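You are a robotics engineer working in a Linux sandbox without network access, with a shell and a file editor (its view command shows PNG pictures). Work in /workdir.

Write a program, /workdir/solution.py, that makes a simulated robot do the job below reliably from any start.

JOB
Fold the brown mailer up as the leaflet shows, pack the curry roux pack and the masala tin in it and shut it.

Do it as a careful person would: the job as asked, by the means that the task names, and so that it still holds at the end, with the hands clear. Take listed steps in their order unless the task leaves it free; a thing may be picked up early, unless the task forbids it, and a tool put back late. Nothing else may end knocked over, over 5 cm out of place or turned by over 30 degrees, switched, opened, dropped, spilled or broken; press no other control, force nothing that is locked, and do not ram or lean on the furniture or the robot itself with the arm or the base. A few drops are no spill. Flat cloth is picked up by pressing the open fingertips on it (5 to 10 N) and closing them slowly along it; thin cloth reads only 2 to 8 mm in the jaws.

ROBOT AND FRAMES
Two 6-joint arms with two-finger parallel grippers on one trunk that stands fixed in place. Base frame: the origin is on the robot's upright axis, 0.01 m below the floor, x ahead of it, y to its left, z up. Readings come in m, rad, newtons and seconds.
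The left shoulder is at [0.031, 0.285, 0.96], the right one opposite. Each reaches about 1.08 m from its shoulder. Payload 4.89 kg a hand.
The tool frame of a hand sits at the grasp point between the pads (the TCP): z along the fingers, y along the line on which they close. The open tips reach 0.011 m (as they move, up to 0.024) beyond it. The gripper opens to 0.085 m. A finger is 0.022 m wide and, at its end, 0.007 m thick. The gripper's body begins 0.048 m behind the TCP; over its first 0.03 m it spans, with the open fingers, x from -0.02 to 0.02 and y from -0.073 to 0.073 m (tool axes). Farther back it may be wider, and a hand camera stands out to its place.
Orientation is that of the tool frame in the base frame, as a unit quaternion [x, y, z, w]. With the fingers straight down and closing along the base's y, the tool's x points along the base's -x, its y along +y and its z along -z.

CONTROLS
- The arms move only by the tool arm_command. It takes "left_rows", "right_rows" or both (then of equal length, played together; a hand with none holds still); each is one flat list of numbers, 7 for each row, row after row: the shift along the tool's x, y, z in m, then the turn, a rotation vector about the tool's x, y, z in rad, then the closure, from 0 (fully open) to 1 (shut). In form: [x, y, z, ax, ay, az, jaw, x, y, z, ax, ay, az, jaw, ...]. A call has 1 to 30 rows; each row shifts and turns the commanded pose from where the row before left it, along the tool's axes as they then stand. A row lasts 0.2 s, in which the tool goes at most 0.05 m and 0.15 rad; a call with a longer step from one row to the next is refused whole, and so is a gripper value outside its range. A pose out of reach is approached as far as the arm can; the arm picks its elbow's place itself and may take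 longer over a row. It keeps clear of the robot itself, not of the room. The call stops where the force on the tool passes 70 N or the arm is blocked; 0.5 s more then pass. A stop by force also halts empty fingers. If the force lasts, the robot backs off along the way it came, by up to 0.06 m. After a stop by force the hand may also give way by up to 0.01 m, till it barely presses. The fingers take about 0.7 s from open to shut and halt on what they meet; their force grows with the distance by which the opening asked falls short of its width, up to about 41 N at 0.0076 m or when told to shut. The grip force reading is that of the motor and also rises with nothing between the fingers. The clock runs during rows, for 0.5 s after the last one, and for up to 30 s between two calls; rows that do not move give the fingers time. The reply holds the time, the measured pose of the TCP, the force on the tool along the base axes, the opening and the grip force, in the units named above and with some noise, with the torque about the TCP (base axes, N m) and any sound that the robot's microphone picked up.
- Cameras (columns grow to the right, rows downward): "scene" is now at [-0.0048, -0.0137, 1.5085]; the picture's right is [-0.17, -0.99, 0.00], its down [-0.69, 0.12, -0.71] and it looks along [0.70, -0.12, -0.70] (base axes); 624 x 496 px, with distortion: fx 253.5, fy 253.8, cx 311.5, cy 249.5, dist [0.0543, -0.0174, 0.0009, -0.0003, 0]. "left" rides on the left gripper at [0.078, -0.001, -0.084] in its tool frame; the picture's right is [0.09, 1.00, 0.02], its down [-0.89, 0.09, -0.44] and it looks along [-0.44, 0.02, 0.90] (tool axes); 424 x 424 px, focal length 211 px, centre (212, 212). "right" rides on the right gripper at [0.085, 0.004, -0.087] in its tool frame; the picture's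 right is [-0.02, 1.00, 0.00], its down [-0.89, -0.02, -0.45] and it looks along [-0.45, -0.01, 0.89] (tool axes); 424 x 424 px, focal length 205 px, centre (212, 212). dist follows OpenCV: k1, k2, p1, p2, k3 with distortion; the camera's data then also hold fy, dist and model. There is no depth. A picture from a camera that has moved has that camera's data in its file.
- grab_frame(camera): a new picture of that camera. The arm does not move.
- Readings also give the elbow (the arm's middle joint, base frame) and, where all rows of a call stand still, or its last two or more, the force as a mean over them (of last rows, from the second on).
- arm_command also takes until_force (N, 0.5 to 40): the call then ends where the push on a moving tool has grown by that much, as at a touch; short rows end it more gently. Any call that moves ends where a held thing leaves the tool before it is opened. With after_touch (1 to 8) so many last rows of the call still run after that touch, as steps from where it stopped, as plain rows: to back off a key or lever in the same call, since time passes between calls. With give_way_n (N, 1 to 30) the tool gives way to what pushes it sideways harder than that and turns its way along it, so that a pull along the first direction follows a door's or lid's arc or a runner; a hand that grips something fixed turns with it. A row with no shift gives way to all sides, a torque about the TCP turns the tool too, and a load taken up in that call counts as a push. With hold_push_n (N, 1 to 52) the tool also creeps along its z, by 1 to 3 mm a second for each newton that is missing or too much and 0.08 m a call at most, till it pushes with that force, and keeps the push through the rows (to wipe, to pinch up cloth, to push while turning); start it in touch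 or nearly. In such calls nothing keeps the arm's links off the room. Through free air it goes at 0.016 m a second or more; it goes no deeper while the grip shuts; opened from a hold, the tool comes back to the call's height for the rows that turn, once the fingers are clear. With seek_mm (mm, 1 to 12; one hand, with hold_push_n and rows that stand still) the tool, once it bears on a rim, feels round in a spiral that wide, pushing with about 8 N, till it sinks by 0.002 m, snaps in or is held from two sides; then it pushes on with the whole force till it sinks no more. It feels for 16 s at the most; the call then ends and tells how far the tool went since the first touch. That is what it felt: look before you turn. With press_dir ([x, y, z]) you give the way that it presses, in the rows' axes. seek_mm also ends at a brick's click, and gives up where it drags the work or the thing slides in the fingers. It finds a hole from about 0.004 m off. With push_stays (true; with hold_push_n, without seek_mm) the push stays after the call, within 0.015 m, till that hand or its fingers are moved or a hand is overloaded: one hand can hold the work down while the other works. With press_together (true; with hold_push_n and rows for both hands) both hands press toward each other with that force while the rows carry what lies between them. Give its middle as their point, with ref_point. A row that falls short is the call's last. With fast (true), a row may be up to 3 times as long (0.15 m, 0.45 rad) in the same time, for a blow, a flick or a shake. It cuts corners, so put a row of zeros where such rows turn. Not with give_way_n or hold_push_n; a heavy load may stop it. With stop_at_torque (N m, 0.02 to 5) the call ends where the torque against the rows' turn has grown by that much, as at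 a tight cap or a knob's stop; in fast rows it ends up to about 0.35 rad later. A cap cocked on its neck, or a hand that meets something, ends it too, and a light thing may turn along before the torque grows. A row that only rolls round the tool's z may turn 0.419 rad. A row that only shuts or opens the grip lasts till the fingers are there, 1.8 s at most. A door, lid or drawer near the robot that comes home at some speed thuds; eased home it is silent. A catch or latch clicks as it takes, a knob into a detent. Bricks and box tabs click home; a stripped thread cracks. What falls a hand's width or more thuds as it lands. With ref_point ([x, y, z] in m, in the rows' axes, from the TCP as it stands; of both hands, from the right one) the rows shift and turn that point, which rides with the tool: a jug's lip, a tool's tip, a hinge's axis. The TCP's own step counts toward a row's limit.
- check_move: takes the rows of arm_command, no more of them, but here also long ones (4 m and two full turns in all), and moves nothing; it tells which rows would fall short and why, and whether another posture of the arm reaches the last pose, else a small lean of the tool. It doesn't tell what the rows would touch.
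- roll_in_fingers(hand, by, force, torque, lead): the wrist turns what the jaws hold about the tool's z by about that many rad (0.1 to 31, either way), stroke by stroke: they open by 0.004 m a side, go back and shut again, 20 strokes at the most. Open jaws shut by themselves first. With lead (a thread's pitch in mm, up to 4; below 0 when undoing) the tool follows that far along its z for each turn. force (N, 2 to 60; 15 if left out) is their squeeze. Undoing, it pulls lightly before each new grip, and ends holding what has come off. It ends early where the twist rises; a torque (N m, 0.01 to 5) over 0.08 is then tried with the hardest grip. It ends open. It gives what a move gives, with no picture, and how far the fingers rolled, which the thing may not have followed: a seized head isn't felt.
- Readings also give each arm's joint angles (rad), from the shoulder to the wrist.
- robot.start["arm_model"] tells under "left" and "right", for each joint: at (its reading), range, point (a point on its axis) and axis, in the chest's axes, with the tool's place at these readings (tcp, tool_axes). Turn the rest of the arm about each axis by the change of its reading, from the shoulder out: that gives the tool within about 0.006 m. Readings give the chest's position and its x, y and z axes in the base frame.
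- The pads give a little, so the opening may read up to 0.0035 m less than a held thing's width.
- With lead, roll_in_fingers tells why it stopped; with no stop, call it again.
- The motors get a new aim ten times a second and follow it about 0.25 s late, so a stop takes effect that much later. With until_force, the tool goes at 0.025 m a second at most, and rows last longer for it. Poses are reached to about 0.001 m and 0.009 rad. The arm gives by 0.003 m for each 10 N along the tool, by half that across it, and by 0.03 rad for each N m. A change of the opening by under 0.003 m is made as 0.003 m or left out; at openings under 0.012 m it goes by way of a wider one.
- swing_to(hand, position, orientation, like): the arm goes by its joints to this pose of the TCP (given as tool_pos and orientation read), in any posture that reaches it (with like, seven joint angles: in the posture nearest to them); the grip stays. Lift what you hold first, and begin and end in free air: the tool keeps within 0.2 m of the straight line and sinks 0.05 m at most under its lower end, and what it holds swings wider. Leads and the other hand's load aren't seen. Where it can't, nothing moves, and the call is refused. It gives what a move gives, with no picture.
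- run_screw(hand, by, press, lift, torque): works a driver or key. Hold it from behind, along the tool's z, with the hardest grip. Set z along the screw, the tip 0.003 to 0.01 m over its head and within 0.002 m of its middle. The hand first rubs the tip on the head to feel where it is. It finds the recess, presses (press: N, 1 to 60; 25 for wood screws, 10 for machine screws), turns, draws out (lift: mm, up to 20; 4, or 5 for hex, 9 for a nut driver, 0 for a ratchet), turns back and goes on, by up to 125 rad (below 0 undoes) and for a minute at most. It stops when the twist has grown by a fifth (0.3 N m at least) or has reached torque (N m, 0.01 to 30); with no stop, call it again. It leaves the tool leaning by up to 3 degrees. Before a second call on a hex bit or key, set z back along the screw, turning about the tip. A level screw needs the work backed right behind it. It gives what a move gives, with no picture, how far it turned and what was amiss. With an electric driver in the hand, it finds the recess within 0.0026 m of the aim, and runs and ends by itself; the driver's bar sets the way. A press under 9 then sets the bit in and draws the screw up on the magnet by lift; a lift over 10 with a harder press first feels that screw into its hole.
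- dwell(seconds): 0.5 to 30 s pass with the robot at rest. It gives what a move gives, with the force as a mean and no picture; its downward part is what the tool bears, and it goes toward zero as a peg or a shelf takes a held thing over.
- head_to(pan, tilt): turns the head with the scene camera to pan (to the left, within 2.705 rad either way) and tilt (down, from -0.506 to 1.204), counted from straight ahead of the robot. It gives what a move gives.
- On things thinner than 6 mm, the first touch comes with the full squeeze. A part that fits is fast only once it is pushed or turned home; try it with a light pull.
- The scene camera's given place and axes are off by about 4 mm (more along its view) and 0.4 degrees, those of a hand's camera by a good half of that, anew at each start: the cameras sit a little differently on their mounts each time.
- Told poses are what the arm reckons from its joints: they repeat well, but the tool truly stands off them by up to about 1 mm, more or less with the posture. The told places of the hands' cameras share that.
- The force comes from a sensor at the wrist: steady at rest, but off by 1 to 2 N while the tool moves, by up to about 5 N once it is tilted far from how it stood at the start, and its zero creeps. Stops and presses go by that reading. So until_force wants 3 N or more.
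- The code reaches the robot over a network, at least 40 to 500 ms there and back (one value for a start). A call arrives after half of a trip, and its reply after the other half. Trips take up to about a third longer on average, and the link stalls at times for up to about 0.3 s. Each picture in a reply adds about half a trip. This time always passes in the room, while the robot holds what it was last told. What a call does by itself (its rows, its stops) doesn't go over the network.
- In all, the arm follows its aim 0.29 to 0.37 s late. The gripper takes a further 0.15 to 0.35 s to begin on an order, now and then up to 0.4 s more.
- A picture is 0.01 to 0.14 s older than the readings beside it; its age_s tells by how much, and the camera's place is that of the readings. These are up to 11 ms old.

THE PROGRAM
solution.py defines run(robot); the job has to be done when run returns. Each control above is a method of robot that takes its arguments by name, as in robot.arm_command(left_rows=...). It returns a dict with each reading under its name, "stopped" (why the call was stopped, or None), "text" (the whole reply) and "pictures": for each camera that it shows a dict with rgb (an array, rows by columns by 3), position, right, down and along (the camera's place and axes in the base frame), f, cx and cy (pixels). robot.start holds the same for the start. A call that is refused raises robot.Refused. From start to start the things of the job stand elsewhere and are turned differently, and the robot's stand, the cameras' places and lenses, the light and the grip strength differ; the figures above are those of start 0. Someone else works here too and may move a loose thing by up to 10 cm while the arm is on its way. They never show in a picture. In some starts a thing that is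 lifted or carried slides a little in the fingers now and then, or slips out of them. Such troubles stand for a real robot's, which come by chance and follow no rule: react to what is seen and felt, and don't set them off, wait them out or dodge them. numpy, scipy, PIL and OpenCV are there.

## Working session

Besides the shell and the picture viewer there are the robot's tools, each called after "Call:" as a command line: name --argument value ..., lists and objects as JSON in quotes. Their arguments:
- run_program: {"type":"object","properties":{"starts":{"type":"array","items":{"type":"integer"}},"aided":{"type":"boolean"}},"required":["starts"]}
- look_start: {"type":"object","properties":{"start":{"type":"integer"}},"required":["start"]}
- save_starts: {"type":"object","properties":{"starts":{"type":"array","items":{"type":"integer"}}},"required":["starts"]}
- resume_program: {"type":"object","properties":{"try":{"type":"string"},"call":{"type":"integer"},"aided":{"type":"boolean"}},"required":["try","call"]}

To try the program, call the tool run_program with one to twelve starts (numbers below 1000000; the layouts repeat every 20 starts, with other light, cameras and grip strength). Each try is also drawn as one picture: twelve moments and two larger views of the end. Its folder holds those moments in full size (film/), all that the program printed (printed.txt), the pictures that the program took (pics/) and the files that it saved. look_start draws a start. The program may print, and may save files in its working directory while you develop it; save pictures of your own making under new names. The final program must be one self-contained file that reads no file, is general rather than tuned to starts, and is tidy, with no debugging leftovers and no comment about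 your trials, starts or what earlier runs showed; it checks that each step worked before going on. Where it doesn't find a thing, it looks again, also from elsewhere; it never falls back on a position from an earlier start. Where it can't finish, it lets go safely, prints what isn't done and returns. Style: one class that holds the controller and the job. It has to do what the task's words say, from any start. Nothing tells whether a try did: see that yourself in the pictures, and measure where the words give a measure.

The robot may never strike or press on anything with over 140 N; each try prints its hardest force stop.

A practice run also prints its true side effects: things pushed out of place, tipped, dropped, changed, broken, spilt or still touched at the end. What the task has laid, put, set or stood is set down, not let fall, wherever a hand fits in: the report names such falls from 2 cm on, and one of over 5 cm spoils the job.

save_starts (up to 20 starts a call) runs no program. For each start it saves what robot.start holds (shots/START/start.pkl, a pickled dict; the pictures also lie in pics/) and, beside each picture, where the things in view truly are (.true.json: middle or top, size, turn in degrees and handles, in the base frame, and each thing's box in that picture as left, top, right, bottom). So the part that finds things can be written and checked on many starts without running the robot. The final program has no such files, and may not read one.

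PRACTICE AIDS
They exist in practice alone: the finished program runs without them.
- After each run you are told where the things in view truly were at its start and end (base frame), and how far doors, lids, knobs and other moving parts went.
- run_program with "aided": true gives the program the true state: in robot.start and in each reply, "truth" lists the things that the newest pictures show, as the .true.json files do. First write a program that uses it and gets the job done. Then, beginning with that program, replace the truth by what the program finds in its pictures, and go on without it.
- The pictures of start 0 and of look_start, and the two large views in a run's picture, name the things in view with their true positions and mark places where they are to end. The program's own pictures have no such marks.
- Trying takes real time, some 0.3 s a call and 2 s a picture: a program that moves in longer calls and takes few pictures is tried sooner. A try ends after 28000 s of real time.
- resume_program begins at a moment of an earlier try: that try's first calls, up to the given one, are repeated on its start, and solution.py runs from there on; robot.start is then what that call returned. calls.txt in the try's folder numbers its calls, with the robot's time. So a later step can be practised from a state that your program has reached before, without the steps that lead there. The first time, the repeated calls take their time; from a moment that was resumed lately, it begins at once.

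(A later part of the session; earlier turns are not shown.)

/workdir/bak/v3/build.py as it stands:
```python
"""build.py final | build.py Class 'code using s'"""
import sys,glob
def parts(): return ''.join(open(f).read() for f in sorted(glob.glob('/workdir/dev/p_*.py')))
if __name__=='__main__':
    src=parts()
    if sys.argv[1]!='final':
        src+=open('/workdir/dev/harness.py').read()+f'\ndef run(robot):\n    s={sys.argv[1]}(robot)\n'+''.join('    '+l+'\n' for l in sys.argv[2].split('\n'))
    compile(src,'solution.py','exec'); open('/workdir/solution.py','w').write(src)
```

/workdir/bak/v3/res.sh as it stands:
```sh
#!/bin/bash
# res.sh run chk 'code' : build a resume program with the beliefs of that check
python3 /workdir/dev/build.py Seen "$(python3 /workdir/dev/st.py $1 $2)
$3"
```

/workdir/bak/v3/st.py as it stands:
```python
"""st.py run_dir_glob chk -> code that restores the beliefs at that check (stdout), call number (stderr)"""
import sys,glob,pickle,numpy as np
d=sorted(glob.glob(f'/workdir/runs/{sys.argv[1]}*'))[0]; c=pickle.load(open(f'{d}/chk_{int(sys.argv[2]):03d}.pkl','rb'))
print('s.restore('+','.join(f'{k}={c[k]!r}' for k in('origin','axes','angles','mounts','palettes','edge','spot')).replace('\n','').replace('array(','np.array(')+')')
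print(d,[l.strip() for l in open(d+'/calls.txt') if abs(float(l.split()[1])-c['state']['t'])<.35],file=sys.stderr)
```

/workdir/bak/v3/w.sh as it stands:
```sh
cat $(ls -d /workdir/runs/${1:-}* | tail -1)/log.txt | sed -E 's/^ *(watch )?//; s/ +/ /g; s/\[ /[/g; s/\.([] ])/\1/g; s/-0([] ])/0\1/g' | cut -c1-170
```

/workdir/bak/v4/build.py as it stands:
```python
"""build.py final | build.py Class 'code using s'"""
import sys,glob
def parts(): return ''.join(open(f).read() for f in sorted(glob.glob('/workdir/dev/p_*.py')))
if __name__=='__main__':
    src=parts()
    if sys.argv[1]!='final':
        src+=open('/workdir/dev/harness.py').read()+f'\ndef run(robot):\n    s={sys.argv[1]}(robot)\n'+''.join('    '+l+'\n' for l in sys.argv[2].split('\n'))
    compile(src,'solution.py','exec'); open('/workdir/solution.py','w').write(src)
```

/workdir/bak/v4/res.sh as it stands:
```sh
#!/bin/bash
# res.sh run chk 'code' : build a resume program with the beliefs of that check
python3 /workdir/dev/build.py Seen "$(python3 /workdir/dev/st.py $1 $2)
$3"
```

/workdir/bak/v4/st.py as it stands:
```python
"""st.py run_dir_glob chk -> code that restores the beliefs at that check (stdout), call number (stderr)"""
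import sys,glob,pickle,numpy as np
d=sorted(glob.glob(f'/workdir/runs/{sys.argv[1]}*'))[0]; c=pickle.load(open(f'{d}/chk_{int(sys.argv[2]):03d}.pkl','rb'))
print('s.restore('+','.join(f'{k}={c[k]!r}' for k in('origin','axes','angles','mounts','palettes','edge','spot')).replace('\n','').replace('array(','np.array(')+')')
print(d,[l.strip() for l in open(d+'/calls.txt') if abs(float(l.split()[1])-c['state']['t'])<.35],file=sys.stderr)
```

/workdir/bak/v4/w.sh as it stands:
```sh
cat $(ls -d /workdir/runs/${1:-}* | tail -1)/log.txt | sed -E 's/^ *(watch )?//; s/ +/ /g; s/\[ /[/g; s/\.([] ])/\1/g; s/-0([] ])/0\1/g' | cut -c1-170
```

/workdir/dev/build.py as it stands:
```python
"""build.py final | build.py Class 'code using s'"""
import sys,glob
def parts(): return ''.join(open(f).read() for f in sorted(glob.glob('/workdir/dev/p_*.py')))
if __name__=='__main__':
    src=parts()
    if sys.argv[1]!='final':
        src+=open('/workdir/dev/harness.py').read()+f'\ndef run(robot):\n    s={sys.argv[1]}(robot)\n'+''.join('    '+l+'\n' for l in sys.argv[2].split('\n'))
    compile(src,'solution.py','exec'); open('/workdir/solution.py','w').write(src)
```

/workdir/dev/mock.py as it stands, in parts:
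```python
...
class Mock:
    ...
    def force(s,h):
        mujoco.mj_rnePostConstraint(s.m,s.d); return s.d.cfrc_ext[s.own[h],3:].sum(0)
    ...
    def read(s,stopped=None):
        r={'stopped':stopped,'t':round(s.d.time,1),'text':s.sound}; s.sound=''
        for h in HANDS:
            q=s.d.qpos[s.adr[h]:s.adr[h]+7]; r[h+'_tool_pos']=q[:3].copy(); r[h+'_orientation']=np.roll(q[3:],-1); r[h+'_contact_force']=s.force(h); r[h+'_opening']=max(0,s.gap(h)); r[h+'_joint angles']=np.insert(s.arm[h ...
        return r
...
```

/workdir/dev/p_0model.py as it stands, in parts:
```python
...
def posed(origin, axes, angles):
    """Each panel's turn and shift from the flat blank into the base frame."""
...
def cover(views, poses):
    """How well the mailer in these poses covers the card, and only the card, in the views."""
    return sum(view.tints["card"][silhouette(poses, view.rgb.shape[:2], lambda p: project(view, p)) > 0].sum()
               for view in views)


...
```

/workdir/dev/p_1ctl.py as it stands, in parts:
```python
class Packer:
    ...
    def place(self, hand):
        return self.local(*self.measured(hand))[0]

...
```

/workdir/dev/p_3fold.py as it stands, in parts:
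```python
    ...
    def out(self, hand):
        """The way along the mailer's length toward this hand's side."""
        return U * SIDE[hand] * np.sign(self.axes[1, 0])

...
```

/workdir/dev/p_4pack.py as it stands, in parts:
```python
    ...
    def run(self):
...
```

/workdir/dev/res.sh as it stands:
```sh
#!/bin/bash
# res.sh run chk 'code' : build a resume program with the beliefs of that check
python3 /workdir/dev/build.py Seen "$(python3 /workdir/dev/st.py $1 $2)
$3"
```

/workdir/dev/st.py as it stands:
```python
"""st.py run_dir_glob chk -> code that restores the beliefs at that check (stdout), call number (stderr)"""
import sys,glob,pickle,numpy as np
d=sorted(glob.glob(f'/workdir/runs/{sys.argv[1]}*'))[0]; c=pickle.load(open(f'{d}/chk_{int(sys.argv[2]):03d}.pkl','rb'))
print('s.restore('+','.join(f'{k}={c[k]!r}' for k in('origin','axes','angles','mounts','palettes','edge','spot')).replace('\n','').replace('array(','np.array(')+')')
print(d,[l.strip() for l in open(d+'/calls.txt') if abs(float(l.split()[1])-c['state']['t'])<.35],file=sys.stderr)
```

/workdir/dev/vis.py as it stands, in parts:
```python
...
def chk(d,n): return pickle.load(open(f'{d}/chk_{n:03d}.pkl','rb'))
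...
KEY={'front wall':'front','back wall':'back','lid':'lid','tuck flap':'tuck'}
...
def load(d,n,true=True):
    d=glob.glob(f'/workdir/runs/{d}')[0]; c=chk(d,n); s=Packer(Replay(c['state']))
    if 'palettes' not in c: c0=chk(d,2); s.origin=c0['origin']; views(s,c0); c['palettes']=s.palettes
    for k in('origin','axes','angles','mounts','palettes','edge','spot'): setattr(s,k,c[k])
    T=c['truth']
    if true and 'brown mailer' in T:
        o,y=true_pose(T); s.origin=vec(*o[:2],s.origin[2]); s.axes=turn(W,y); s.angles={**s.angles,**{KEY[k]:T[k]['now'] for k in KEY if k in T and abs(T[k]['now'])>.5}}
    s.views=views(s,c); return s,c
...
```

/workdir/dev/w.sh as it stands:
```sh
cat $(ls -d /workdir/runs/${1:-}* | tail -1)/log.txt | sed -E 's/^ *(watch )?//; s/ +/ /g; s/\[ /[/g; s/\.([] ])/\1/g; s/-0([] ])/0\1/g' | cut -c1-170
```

View /workdir/pics/a.png

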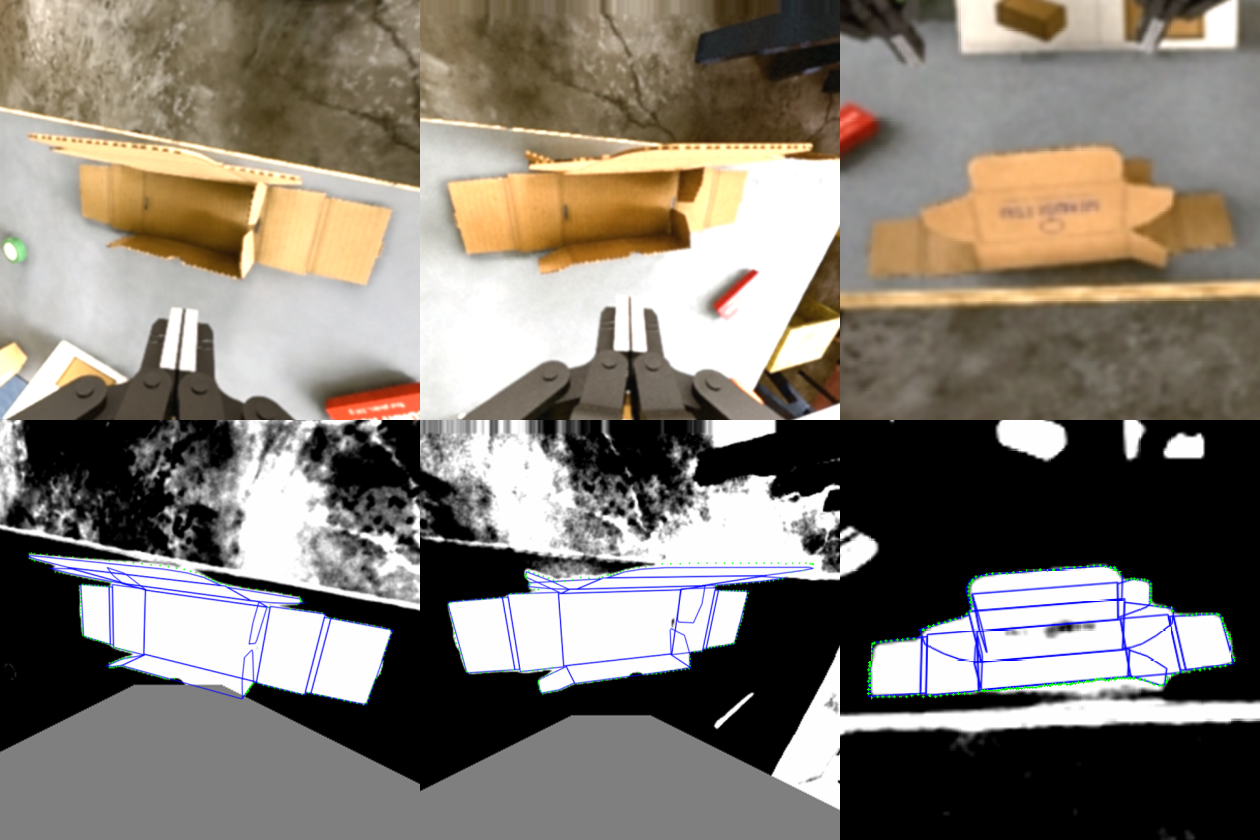

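```bash
cd /workdir && sh dev/res.sh 039_start105 27 's.first=7; s.last=8; s.watch=("side",); s.cams=("scene","right")
t=s.steps()[0]
try: t[1](*t[2:])
except Trouble: pass'
```

```text
/workdir/runs/039_start105 ['274 709.1 s arm_command', '275 709.3 s grab_frame']
```

Call:
resume_program --try "039_start105" --call 274 --aided true

```text
start 105: the program ran to its end; ended at 798 s after 72 calls; force stops 1, the hardest at 79 N; side effects: order box left back ear is still touched; order box left inner is still touched; picture: runs/040_start105/film.png
truly, at the start (base frame, m): brown mailer middle [0.882, -0.16, 0.737], turned 99.0 degrees; curry roux pack middle [0.955, 0.205, 0.745], turned -45.0 degrees; brown mailer inside top [0.878, -0.16, 0.739], turned 99.0 degrees; masala tin middle [0.912, -0.431, 0.745], turned -174.0 degrees; brown mailer left lid wing middle [0.736, -0.29, 0.737], turned to 0.0 degrees (shut 90.0, open 0.0); brown mailer tuck flap middle [0.642, -0.198, 0.737], turned to -0.0 degrees (shut 90.0, open 0.0); brown mailer lid middle [0.719, -0.186, 0.737], turned to -0.0 degrees (shut 90.0, open 0.0); brown mailer left back ear middle [0.819, -0.284, 0.737], turned to 0.0 degrees (shut 90.0, open 0.0); brown mailer back wall middle [0.799, -0.173, 0.737], turned to -0.0 degrees (shut 90.0, open 0.0); brown mailer right lid wing middle [0.703, -0.082, 0.737], turned to 0.0 degrees (shut 90.0, open 0.0)
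truly, at the end (base frame, m): curry roux pack middle [0.956, 0.287, 0.745], turned -46.0 degrees; brown mailer inside top [0.732, 0.03, 0.755], turned 111.0 degrees; brown mailer left outer wall middle [0.766, -0.062, 0.794], turned to 75.6 degrees (shut 90.0, open 0.0); brown mailer left wall top middle [0.763, -0.069, 0.828], turned to 1.8 degrees (shut 90.0, open 0.0); brown mailer left inner wall middle [0.758, -0.073, 0.861], turned to 3.4 degrees (shut 90.0, open 0.0); brown mailer back wall middle [0.68, 0.012, 0.775], turned to 84.8 degrees (shut 90.0, open 0.0); brown mailer left lid wing middle [0.695, -0.086, 0.863], turned to -0.2 degrees (shut 90.0, open 0.0); brown mailer front wall middle [0.777, 0.051, 0.794], turned to 89.9 degrees (shut 90.0, open 0.0); brown mailer lid middle [0.657, 0.011, 0.853], turned to -0.3 degrees (shut 90.0, open 0.0); brown mailer right front ear middle [0.726, 0.122, 0.78], turned to 100.8 degrees (shut 90.0, open 0.0); brown mailer tuck flap middle [0.635, 0.01, 0.928], turned to 1.0 degrees (shut 90.0, open 0.0); brown mailer right lid wing middle [0.619, 0.109, 0.843], turned to 0.2 degrees (shut 90.0, open 0.0); brown mailer right outer wall middle [0.691, 0.147, 0.742], turned to 0.7 degrees (shut 90.0, open 0.0); brown mailer right wall top middle [0.678, 0.18, 0.739], turned to 0.8 degrees (shut 90.0, open 0.0); brown mailer right inner wall middle [0.666, 0.211, 0.737], turned to 0.6 degrees (shut 90.0, open 0.0); leaflet middle [1.226, -0.104, 0.868], turned -94.0 degrees
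truly, parts that move: brown mailer left lid wing turns from 90 (shut) to 0 (open) degrees: 0 at the start, -0.2 to 2.4 on the way, -0.2 at the end; brown mailer tuck flap turns from 90 (shut) to 0 (open) degrees: -0 at the start, -0 to 3.9 on the way, 1 at the end; brown mailer lid turns from 90 (shut) to 0 (open) degrees: -0 at the start, -3.5 to 10.2 on the way, -0.3 at the end; brown mailer left back ear turns from 90 (shut) to 0 (open) degrees: 0 at the start, -48.5 to 162 on the way, 96.8 at the end; brown mailer back wall turns from 90 (shut) to 0 (open) degrees: -0 at the start, -0 to 153.3 on the way, 84.8 at the end; brown mailer right lid wing turns from 90 (shut) to 0 (open) degrees: 0 at the start, 0 to 0.2 on the way, 0.2 at the end; brown mailer right back ear turns from 90 (shut) to 0 (open) degrees: 0 at the start, -48.5 to 159.1 on the way, 77.8 at the end; brown mailer right inner wall turns from 90 (shut) to 0 (open) degrees: -0 at the start, -0 to 0.6 on the way, 0.6 at the end
```

```bash
cd /workdir && sh dev/w.sh
```

```text
== the first side 709.1 maxF 0
713.9 hold_front 4 rfe:101 F:90 rbe:78 lfe:99 lbe:78 #1 l[-1 -1 0]g55 r[0 0 1]g0 bro[0 0 2 -1 0]
715.4 hold_front 4 #2 l[0 -1 0]g55 r[0 1 0]g0
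718.1 hold_front 4 #3 l[-1 -1 0]g55 r[0 1 0]g0
722.0 hold_front 5 B:73 #4 l[0 0 6]g3
724.0 drag 6 #5 l[-1 -3 6]g3 bro[0 -2 2 11 0]
727.2 lift_side 6 #6 r[0 0 0]g0 bro[0 -2 2 1 0]
729.9 lift_side 7 #7 l[0 -1 -1]g3 bro[-1 4 22 1 22]
732.1 lift_side 8 #8 r[-1 1 0]g0
735.0 lift_side 9 LI:6 LO:12 LT:7 #9 r[-1 1 0]g0 l[-1 1 9]g3 bro[-1 -1 2 1 0]
738.5 roll_side 24 LO:67 lbe:82 #10 r[-1 1 0]g0
742.7 roll_side 25 LI:16 LT:64 LO:91 lbe:96 #11 r[-1 3 2]g0
746.3 roll_side 26 LI:5 LT:31 LO:48 #12 r[0 1 0]g0
755.8 square_back 3 B:92 #13 r[0 1 1]g0
759.0 roll_side 28 #14 r[0 1 0]g0
763.1 roll_side 29 LT:-26 LI:-2 LO:81 F:93 RO:4 #15 r[-5 0 -4]g0 bro[1 -2 11 -1 5]
765.9 roll_side 30 LT:-3 LI:3 LO:91 B:84 lbe:99 #16 r[-15 4 2]g0 bro[2 -3 9 0 4]
769.0 roll_side 31 RO:1 #17 r[-13 1 7]g0
771.7 let_go 2 LT:0 LO:59 lbe:97 F:90 #18 l[0 -1 0]g40
776.2 roll_side 33 #19 l[0 0 1]g0
782.3 roll_side 34 LT:2 LO:65 B:91 #20 l[1 1 1]g0
787.1 roll_side 35 LO:90 #21 l[22 0 -4]g0
791.6 roll_side 36 #22 r[-31 -3 -12]g0 l[29 5 15]g0
794.6 roll_side 37 #23 r[-33 2 16]g0
TROUBLE 797.6 Trouble('a move was stopped: stopped in row 9 (left hand): the force on the tool passed its limit at 79 N (the readings are from after the stop) (hand on th
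```

```bash
cd /workdir; cat > /tmp/a.py <<'E'
exec(open('/workdir/dev/vis.py').read())
for d,ns in (('036*',(16,17,22,24)),('040*',(16,17))):
    for n in ns:
        s,c=load(d,n,False); print(d,n,s.place('right'),s.force('right'))
E
python3 /tmp/a.py; cat > dev/tm.py <<'E'
"""tm.py run.. : margins of the crease checks: cover(best accepted angle)-cover(best rejected angle), folded | before folding"""
exec(open('/workdir/dev/vis.py').read())
import collections
from multiprocessing import Pool
EXP={'front':(88,20),'back':(88,20),'front ear':(95,35),'back ear':(95,35),'outer':(90,12),'wing':(100,20),'tuck':(56,20),'lid':(51,15)}
base=lambda k:k if isinstance(k,str) else k[0]
def variants(s):
    yield s.views
    yield [v._replace(tints={'card':cv2.erode(v.tints['card'],np.ones((3,3)))}) for v in s.views]
    yield [v._replace(tints={'card':np.minimum(cv2.erode(v.tints['card'],np.ones((3,3))),.5)}) for v in s.views]
def margin(s,k):
    e,sl=EXP[base(k)]; A=np.arange(-31,131,6); out=[]
    for vs in variants(s):
        C=np.array([cover(vs,posed(s.origin,s.axes,{**s.angles,k:a}))-.7*abs(a-e) for a in A]); out.append(round(C[A>=e-sl].max()-C[A<e-sl].max()))
    return out
def one(d):
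    R=[]; prev=None
    for n in range(2,len(glob.glob(f'/workdir/runs/{d}/chk_*'))+1):
        if chk('/workdir/runs/'+d,n)['tag']!='loc': continue
        s,c=load(d,n); A={**(prev or {}),**{KEY[k]:c['truth'][k]['now'] for k in KEY if k in c['truth']}}
        for k in A:
            if prev and base(k) in EXP and A[k]>EXP[base(k)][0]-EXP[base(k)][1] and prev.get(k,0)<20:
                R.append((base(k),1,margin(s,k))); R.append((base(k),0,margin(load(d,last)[0],k)))
        prev=A; last=n
    return R
cv2.setNumThreads(1)
D=collections.defaultdict(list)
for R in Pool().map(one,[x.split('/')[-1] for a in sys.argv[1:] for x in sorted(glob.glob('/workdir/runs/'+a))]):
    for k,f,m in R: D[k,f].append(m)
for k in EXP: print(k,'folded min',np.min(D[k,1],0),'median',np.median(D[k,1],0),'| flat max',np.max(D[k,0],0),'median',np.median(D[k,0],0))
E
OMP_NUM_THREADS=1 timeout 560 python3 dev/tm.py '037*' '039*' 2>&1 | tail -12
```

```text
036* 16 [-103.4   -1.5   90.4] [-0.5  0.1  1.1]
036* 17 [-103.3   -1.9   87.6] [ 1.2  4.7 17.5]
036* 22 [-110.8   -3.6   87.7] [-16.1   0.6  18. ]
036* 24 [-98.2  -4.5  92.1] [-10.3   2.6  27.2]
040* 16 [-108.7   -5.3   89.3] [-14.6   3.8   2. ]
040* 17 [-108.6   -6.8   68.4] [-12.7   1.    6.8]
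front folded min [ -31  888 1605] median [5944.5 6495.  6370. ] | flat max [-7979 -7296 -3649] median [-9301.5 -8593.  -4336. ]
back folded min [1951 6136 8422] median [22182.5 23255.5 22839. ] | flat max [-29976 -30056 -16275] median [-32167.5 -31710.  -17827.5]
front ear folded min [92 95 95] median [111.  116.5 116.5] | flat max [-83  15  52] median [-337.  -153.5   14.5]
back ear folded min [18 22 24] median [25.  28.5 29. ] | flat max [19 26 31] median [-68.    8.5  25. ]
outer folded min [203 319 344] median [422. 525. 528.] | flat max [-5161 -4586 -2396] median [-6505. -5779. -2848.]
wing folded min [383 389 368] median [461.5 476.5 446.5] | flat max [-797 -445 -137] median [-1125.   -800.   -416.5]
tuck folded min [ 12 139 249] median [295.  364.5 447.5] | flat max [-3349 -2972 -1343] median [-4166. -3674. -1655.]
lid folded min [3166 3187 2348] median [3594.5 3644.5 2672.5] | flat max [-8025 -7399 -3467] median [-10264.5  -9337.   -4377. ]
```

```bash
cd /workdir && wc -l dev/p_*.py && cat dev/p_0head.py dev/p_0model.py
```

```text
  122 dev/p_0head.py
  196 dev/p_0model.py
  120 dev/p_1ctl.py
  168 dev/p_2see.py
  289 dev/p_3fold.py
  222 dev/p_4pack.py
    3 dev/p_9tail.py
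 1120 total
"""Fold a roll-end mailer, pack a roux pack and a tin in it, and shut it.

Lengths are in mm and angles in degrees.  Work is planned in the mailer's
frame: U along its length, V toward its lid, W up, origin on the table under the
middle of its floor.
"""
from collections import namedtuple

import cv2
import numpy as np
from scipy.optimize import least_squares
from scipy.spatial.transform import Rotation

U, V, W = np.eye(3)
HANDS = ("left", "right")
SIDE = {"left": 1, "right": -1}
OTHER = {"left": "right", "right": "left"}
SHOULDER = {hand: 60 * U + 420 * SIDE[hand] * V + 960 * W for hand in HANDS}
WRIST, CAMERA = -242 * W, 82 * U - 86 * W
AHEAD, LEVEL = 800 * U + 740 * W, U + V

CARD = 3.0
WALL_V, EAR_U, SIDE_U, WING_U = 51.6, 89.9, 93.2, 82.0
HEIGHT, RIM, INNER, LID, TUCK = 63.0, 6.8, 61.5, 99.6, 57.0
MIDDLE = 40 * V
LID_HINGE = WALL_V * V + (HEIGHT + CARD / 2) * W
REACH, CLEAR, SWEEP, BITE, OVER_RIM = 920.0, 270.0, 275.0, 9.0, 95.0
PACK, TIN = "curry roux pack", "masala tin"

SIZES, THICK = {PACK: (115, 54), TIN: (56, 56)}, 18.0
MOUNT_ERROR = {camera: share * np.array((4, 4, 6, 0.4, 0.4, 0.4))
               for camera, share in (("scene", 1), ("left", 0.55), ("right", 0.55))}

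Thing = namedtuple("Thing", "top along length width")
Panel = namedtuple("Panel", "parent pivot axis corners marks outward")
View = namedtuple("View", "camera rgb position axes focal centre dist tints")
Outlook = namedtuple("Outlook", "place camera lean")

ABOVE, BESIDE = Outlook((-70, 150, 380), -U, 22), Outlook((-40, 230, 190), V, 48)
ASLANT, REVERSED = Outlook((0, 210, 290), V, 0), Outlook((0, 130, 300), -V, 30)


class Trouble(Exception):
    """A step did not come out as it should."""


def sin(angle):
    return np.sin(np.radians(angle))


def cos(angle):
    return np.cos(np.radians(angle))


def vec(*values):
    return np.array(values, float)


def unit(v):
    return np.asarray(v, float) / np.linalg.norm(v)


def heading(v):
    return np.degrees(np.arctan2(v[1], v[0]))


def wrap(angle, period=360):
    return (angle + period / 2) % period - period / 2


def turn(axis, angle):
    return Rotation.from_rotvec(unit(axis) * np.radians(angle)).as_matrix()


def tool(camera, *leans):
    """Fingers down with the camera toward `camera`, then each (way, angle) leans the wrist that way."""
    x = unit(camera)
    axes = np.c_[x, np.cross(-W, x), -W]
    for way, angle in leans:
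        axes = turn(np.cross(W, way), angle) @ axes
    return axes


def stretch(hand, points):
    """How far out, seen from above, points of the base frame are for this arm."""
    return np.linalg.norm((points - SHOULDER[hand])[..., :2], axis=-1)


def within(hand, point, axes):
    """The nearest point on the same level of the base frame at which this arm can hold its tool so."""
    wrist = point + axes @ WRIST - SHOULDER[hand]
    room = np.sqrt((REACH - 20) ** 2 - wrist[2] ** 2)
    return point - wrist * LEVEL * max(0, 1 - room / np.linalg.norm(wrist * LEVEL))


def reach(gap):
    """How far the fingertips stand beyond the TCP at this opening."""
    return np.sqrt(57.5 ** 2 - (gap / 2 - 5.5) ** 2) - 33.5


def tips(point, axes, gap=0.0, at=(0, 0)):
    """The waypoint that puts the place `at` (tool x, y) of the fingertips' end on `point`."""
    return point - axes @ vec(*at, reach(gap)), axes, gap


def against(point, normal, axes, gap=0.0):
    """The waypoint at which the fingertips just meet the face that has this point and normal."""
    half = np.abs(normal @ axes)[:2] @ (11, gap / 2 + 6)
    return tips(point + half * normal, axes, gap)


def raised(waypoint, level):
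    """The waypoint, lifted to this level if it lies lower."""
    return waypoint[0] + max(0, level - waypoint[0][2]) * W, *waypoint[1:]


def swung(hinge, flat, up, angle, radius):
    """Point and normal of a flap's outer face, folded by `angle` from `flat` toward `up`."""
    normal = flat * sin(angle) - up * cos(angle)
    return hinge + radius * (flat * cos(angle) + up * sin(angle)) + CARD / 2 * normal, normal


def panel(parent, outline):
    """A panel of the flat blank; the first two corners of its outline lie on its crease."""
    corners = np.c_[outline, np.full(len(outline), CARD / 2)]
    marks, outward = [], []
    for a, b in zip(corners, np.roll(corners, -1, 0)):
        count, normal = 1 + int(np.linalg.norm(b - a) / 7), unit(np.cross(b - a, W))
        marks += [a + (b - a) * (k + 0.5) / count for k in range(count)]
        outward += [normal * np.sign(normal @ (a - corners.mean(0)))] * count
    return Panel(parent, corners[0], np.cross(W, outward[0]), corners, np.array(marks), np.array(outward))


def blank():
    """The mailer's panels, parents first; those that come in pairs are named with the sign of their U."""
    def mirrored(*half):
        return [(-half[0][0], half[0][1]), *half, *[(-u, v) for u, v in half[:0:-1]]]

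    def strip(side, start, width, wide, narrow):
        return vec((start, -wide), (start, wide), (start + width, narrow), (start + width, -narrow)) * (side, 1)

    lid = WALL_V + HEIGHT
    tuck = lid + LID
    panels = {"floor": panel(None, mirrored((SIDE_U, -WALL_V), (SIDE_U, WALL_V))),
              "front": panel("floor", mirrored((EAR_U, -WALL_V), (EAR_U, -lid))),
              "back": panel("floor", mirrored((EAR_U, WALL_V), (EAR_U, lid))),
              "lid": panel("back", mirrored((WING_U, lid), (WING_U, tuck))),
              "tuck": panel("lid", mirrored((79, tuck), (79, 252), (73, 265), (60, tuck + TUCK)))}
    ear = vec((EAR_U, 112.6), (EAR_U, 55), (133, 55), (137, 59), (137, 97), (112, 111))
    wing = vec((WING_U, 208), (WING_U, 117), (92, 118), (105, 124), (120, 138), (137, 160), (137, 189))
    for side in (1, -1):
        panels["front ear", side] = panel("front", ear * (side, -1))
        panels["back ear", side] = panel("back", ear * (side, 1))
        panels["outer", side] = panel("floor", strip(side, SIDE_U, HEIGHT, 53, 53))
        panels["rim", side] = panel(("outer", side), strip(side, SIDE_U + HEIGHT, RIM, 49, 49))
        panels["inner", side] = panel(("rim", side), strip(side, SIDE_U + HEIGHT + RIM, INNER, 49, 46))
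        panels["wing", side] = panel("lid", wing * (side, 1))
    return panels


PANELS = blank()


def posed(origin, axes, angles):
    """Each panel's turn and shift from the flat blank into the base frame."""
    poses = {None: (axes, origin)}
    for name, part in PANELS.items():
        swing, shift = poses[part.parent]
        folded = swing @ turn(part.axis, angles[name]) if angles[name] else swing
        poses[name] = folded, shift + (swing - folded) @ part.pivot
    return poses


def project(view, points):
    """The pixels at which a camera sees points of the base frame."""
    local = (points - view.position) @ view.axes
    depth = np.maximum(local[..., 2], 0.3 * np.linalg.norm(local, axis=-1))
    x, y = local[..., 0] / depth, local[..., 1] / depth
    k1, k2, p1, p2, k3 = view.dist
    r = np.minimum(x * x + y * y, 3)
    gain = 1 + r * (k1 + r * (k2 + r * k3)) + 2 * (p1 * y + p2 * x)
    return np.stack([x * gain + p2 * r, y * gain + p1 * r], -1) * view.focal + view.centre


def sample(image, pixels):
    """The image's values at a grid of pixels, and 0 outside it."""
    return cv2.remap(image, pixels.astype(np.float32), None, cv2.INTER_LINEAR)


def grid(centre, half, cell):
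    """A level square of points round a centre."""
    steps = cell * np.arange(-(half // cell), half // cell + 1)
    return centre + steps[:, None, None] * U + steps[None, :, None] * V


def remounted(view, error):
    """The view with its camera shifted and turned along its own axes."""
    return view._replace(position=view.position + view.axes @ error[:3],
                         axes=view.axes @ Rotation.from_rotvec(error[3:], degrees=True).as_matrix())


def table_colours(view, centre):
    """The colours that a view shows on a strip of the table, without the shadows and the dark grippers."""
    colours = sample(view.rgb, project(view, grid(centre, 400, 10)[35:60])).reshape(-1, 3)
    return colours[colours.min(1) > 0.35 * np.percentile(colours[colours.min(1) > 0], 75)]


def palette(view, centre):
    """How a camera renders the bare table's grey, and how much yellower it renders the card."""
    colours = table_colours(view, centre)
    cast = np.ptp(np.log(colours), axis=1)
    grey = np.median(colours[cast <= np.percentile(cast, 10) + 0.12], axis=0)
    yellow = np.log(colours / grey) @ (0, 1, -1)
    return grey / grey.mean(), float(np.median([*yellow[yellow > 0.18], 0.35]))


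def tinted(view, grey, card):
    """The view in balanced colours, with a map from -1 to 1 for the card and each thing; 0 behind the fingers."""
    rgb = view.rgb / grey
    red, yellow = np.log(rgb) @ np.float32((1, -1, 0)), np.log(rgb) @ np.float32((0, 1, -1))
    x, y = np.moveaxis((np.indices(red.shape[::-1]).T - view.centre) / view.focal, -1, 0)
    clear = (view.camera == "scene") | (y < 0.07 + 0.5 * np.maximum(0, abs(x) - 0.15))
    light = np.sqrt(rgb[..., 0] / np.percentile(rgb[..., 0][clear], 80))
    tests = {"card": [(light * yellow / card - 0.6) / 0.15, (red - 0.02) / 0.04],
             PACK: [(red - 0.5 * abs(yellow) - 0.5) / 0.1],
             TIN: [(-red - 0.14) / 0.1, (yellow - 0.14) / 0.1]}
    tints = {name: np.clip(np.min(test, axis=0), -1, 1) * (clear | (name != "card")) for name, test in tests.items()}
    return view._replace(rgb=rgb, tints=tints)


def slabs(poses):
    """The corners of each panel's two faces."""
    return [np.r_[part.corners - CARD / 2 * W, part.corners + CARD / 2 * W] @ poses[name][0].T + poses[name][1]
            for name, part in PANELS.items()]


def silhouette(poses, shape, to_pixels):
    """The mask that the mailer covers in an image."""
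    mask = np.zeros(shape, np.uint8)
    for slab in slabs(poses):
        cv2.fillConvexPoly(mask, cv2.convexHull(np.int32(16 * to_pixels(slab))), 1, shift=4)
    return mask


def cover(views, poses):
    """How well the mailer in these poses covers the card, and only the card, in the views."""
    return sum(view.tints["card"][silhouette(poses, view.rgb.shape[:2], lambda p: project(view, p)) > 0].sum()
               for view in views)


def outline(view, poses, radius):
    """Pair points of the mailer's silhouette with the card's edges found within `radius` pixels of them.

    Returns the points on the blank by panel, and each one's outward direction and found place in the picture.
    """
    mask = silhouette(poses, view.rgb.shape[:2], lambda p: project(view, p)).astype(np.float32)
    warmth = view.rgb @ np.float32((0.5, 0.5, -1))
    steps = np.arange(-radius - 2.5, radius + 2.6, 0.5)
    marks, normals, found = {}, [], []
    for name, part in PANELS.items():
        swing, shift = poses[name]

        def seen(offset):
            return project(view, (part.marks + offset) @ swing.T + shift)

        normal = (seen(np.cross(part.outward, W)) - seen(0))[:, ::-1] * (1, -1)
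        normal /= np.linalg.norm(normal, axis=1, keepdims=True) + 1e-9
        normal *= np.sign(((seen(part.outward) - seen(0)) * normal).sum(1, keepdims=True))
        face = CARD / 2 * W * np.sign(((seen(W) - seen(0)) * normal).sum(1, keepdims=True))
        across = seen(face)[:, None] + steps[:, None] * normal[:, None]
        covered, card, warm = (sample(image, across) for image in (mask, view.tints["card"], warmth))
        drop = warm[:, 3:-5] - warm[:, 5:-3]
        likely = (card[:, :-10] > 0) & (card[:, 10:] != 0) & (warm[:, 10:] < 0.7 * warm[:, :-10])
        peaks = likely * (drop[:, 1:-1] > drop[:, :-2]) * (drop[:, 1:-1] >= drop[:, 2:]) * drop[:, 1:-1]
        rows = np.flatnonzero((peaks.max(1) > 1) & (covered[:, len(steps) // 2 + 4] < 0.1))
        best = (peaks[rows] / (1 + (steps[5:-5] / radius) ** 2)).argmax(1)
        before, peak, after = (drop[rows, best + k] for k in range(3))
        fine = 0.25 * (before - after) / (before - 2 * peak + after)
        marks[name] = (part.marks + face)[rows]
        normals.append(normal[rows])
        found.append(across[rows, best + 5] + fine[:, None] * normal[rows])
    return marks, np.vstack(normals), np.vstack(found)


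def misses(view, poses, marks, normals, found):
    """By how many pixels the silhouette's points lie outside the edges found for them."""
    points = np.vstack([part @ poses[name][0].T + poses[name][1] for name, part in marks.items()])
    return ((project(view, points) - found) * normals).sum(1)


def spotted(view, name, centre, half):
    """The things of about the right colour and size that lie on the level of `centre`, each with its misfit."""
    points = grid(centre, half, 1.5)
    masks = [np.uint8(sample(view.tints[name], project(view, points + height * W)) > 0) for height in (3, THICK)]
    for mask in masks:
        joined = cv2.morphologyEx(mask, cv2.MORPH_CLOSE, np.ones((5, 5), np.uint8))
        for contour in cv2.findContours(joined, cv2.RETR_EXTERNAL, cv2.CHAIN_APPROX_SIMPLE)[0]:
            cv2.fillConvexPoly(mask, cv2.convexHull(contour), 1)
    for contour in cv2.findContours(masks[0] & masks[1], cv2.RETR_EXTERNAL, cv2.CHAIN_APPROX_SIMPLE)[0]:
        middle, sides, angle = cv2.minAreaRect(np.float32(points[contour[:, 0, 1], contour[:, 0, 0], :2]))
        along = turn(W, angle + 90 * (sides[1] > sides[0])) @ U
        thing = Thing(vec(*middle, centre[2] + THICK), along, max(sides), min(sides))
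        misfit = np.abs(vec(thing.length, thing.width) / SIZES[name] - 1).max()
        if misfit < (0.6 if view.camera == "scene" else 0.3):
            yield misfit, thing


def table_edge(view, centre):
    """A point of the table's near edge, where its grey top ends, and the way from there onto the table."""
    cast, fits = np.abs(np.log(view.rgb[..., 0] / view.rgb[..., 2])), []
    for angle in np.arange(-30, 30, 0.5):
        points = centre + grid(0, 400, 4)[:110] @ turn(W, -angle)
        casts = sample(cast, project(view, points))
        steps = np.clip(casts[:-2] - casts[2:], 0, 0.3).mean(1)
        fits.append((steps.max(), angle, points[steps.argmax() + 1, 100], turn(W, angle) @ U))
    return max(fits)[2:]
```

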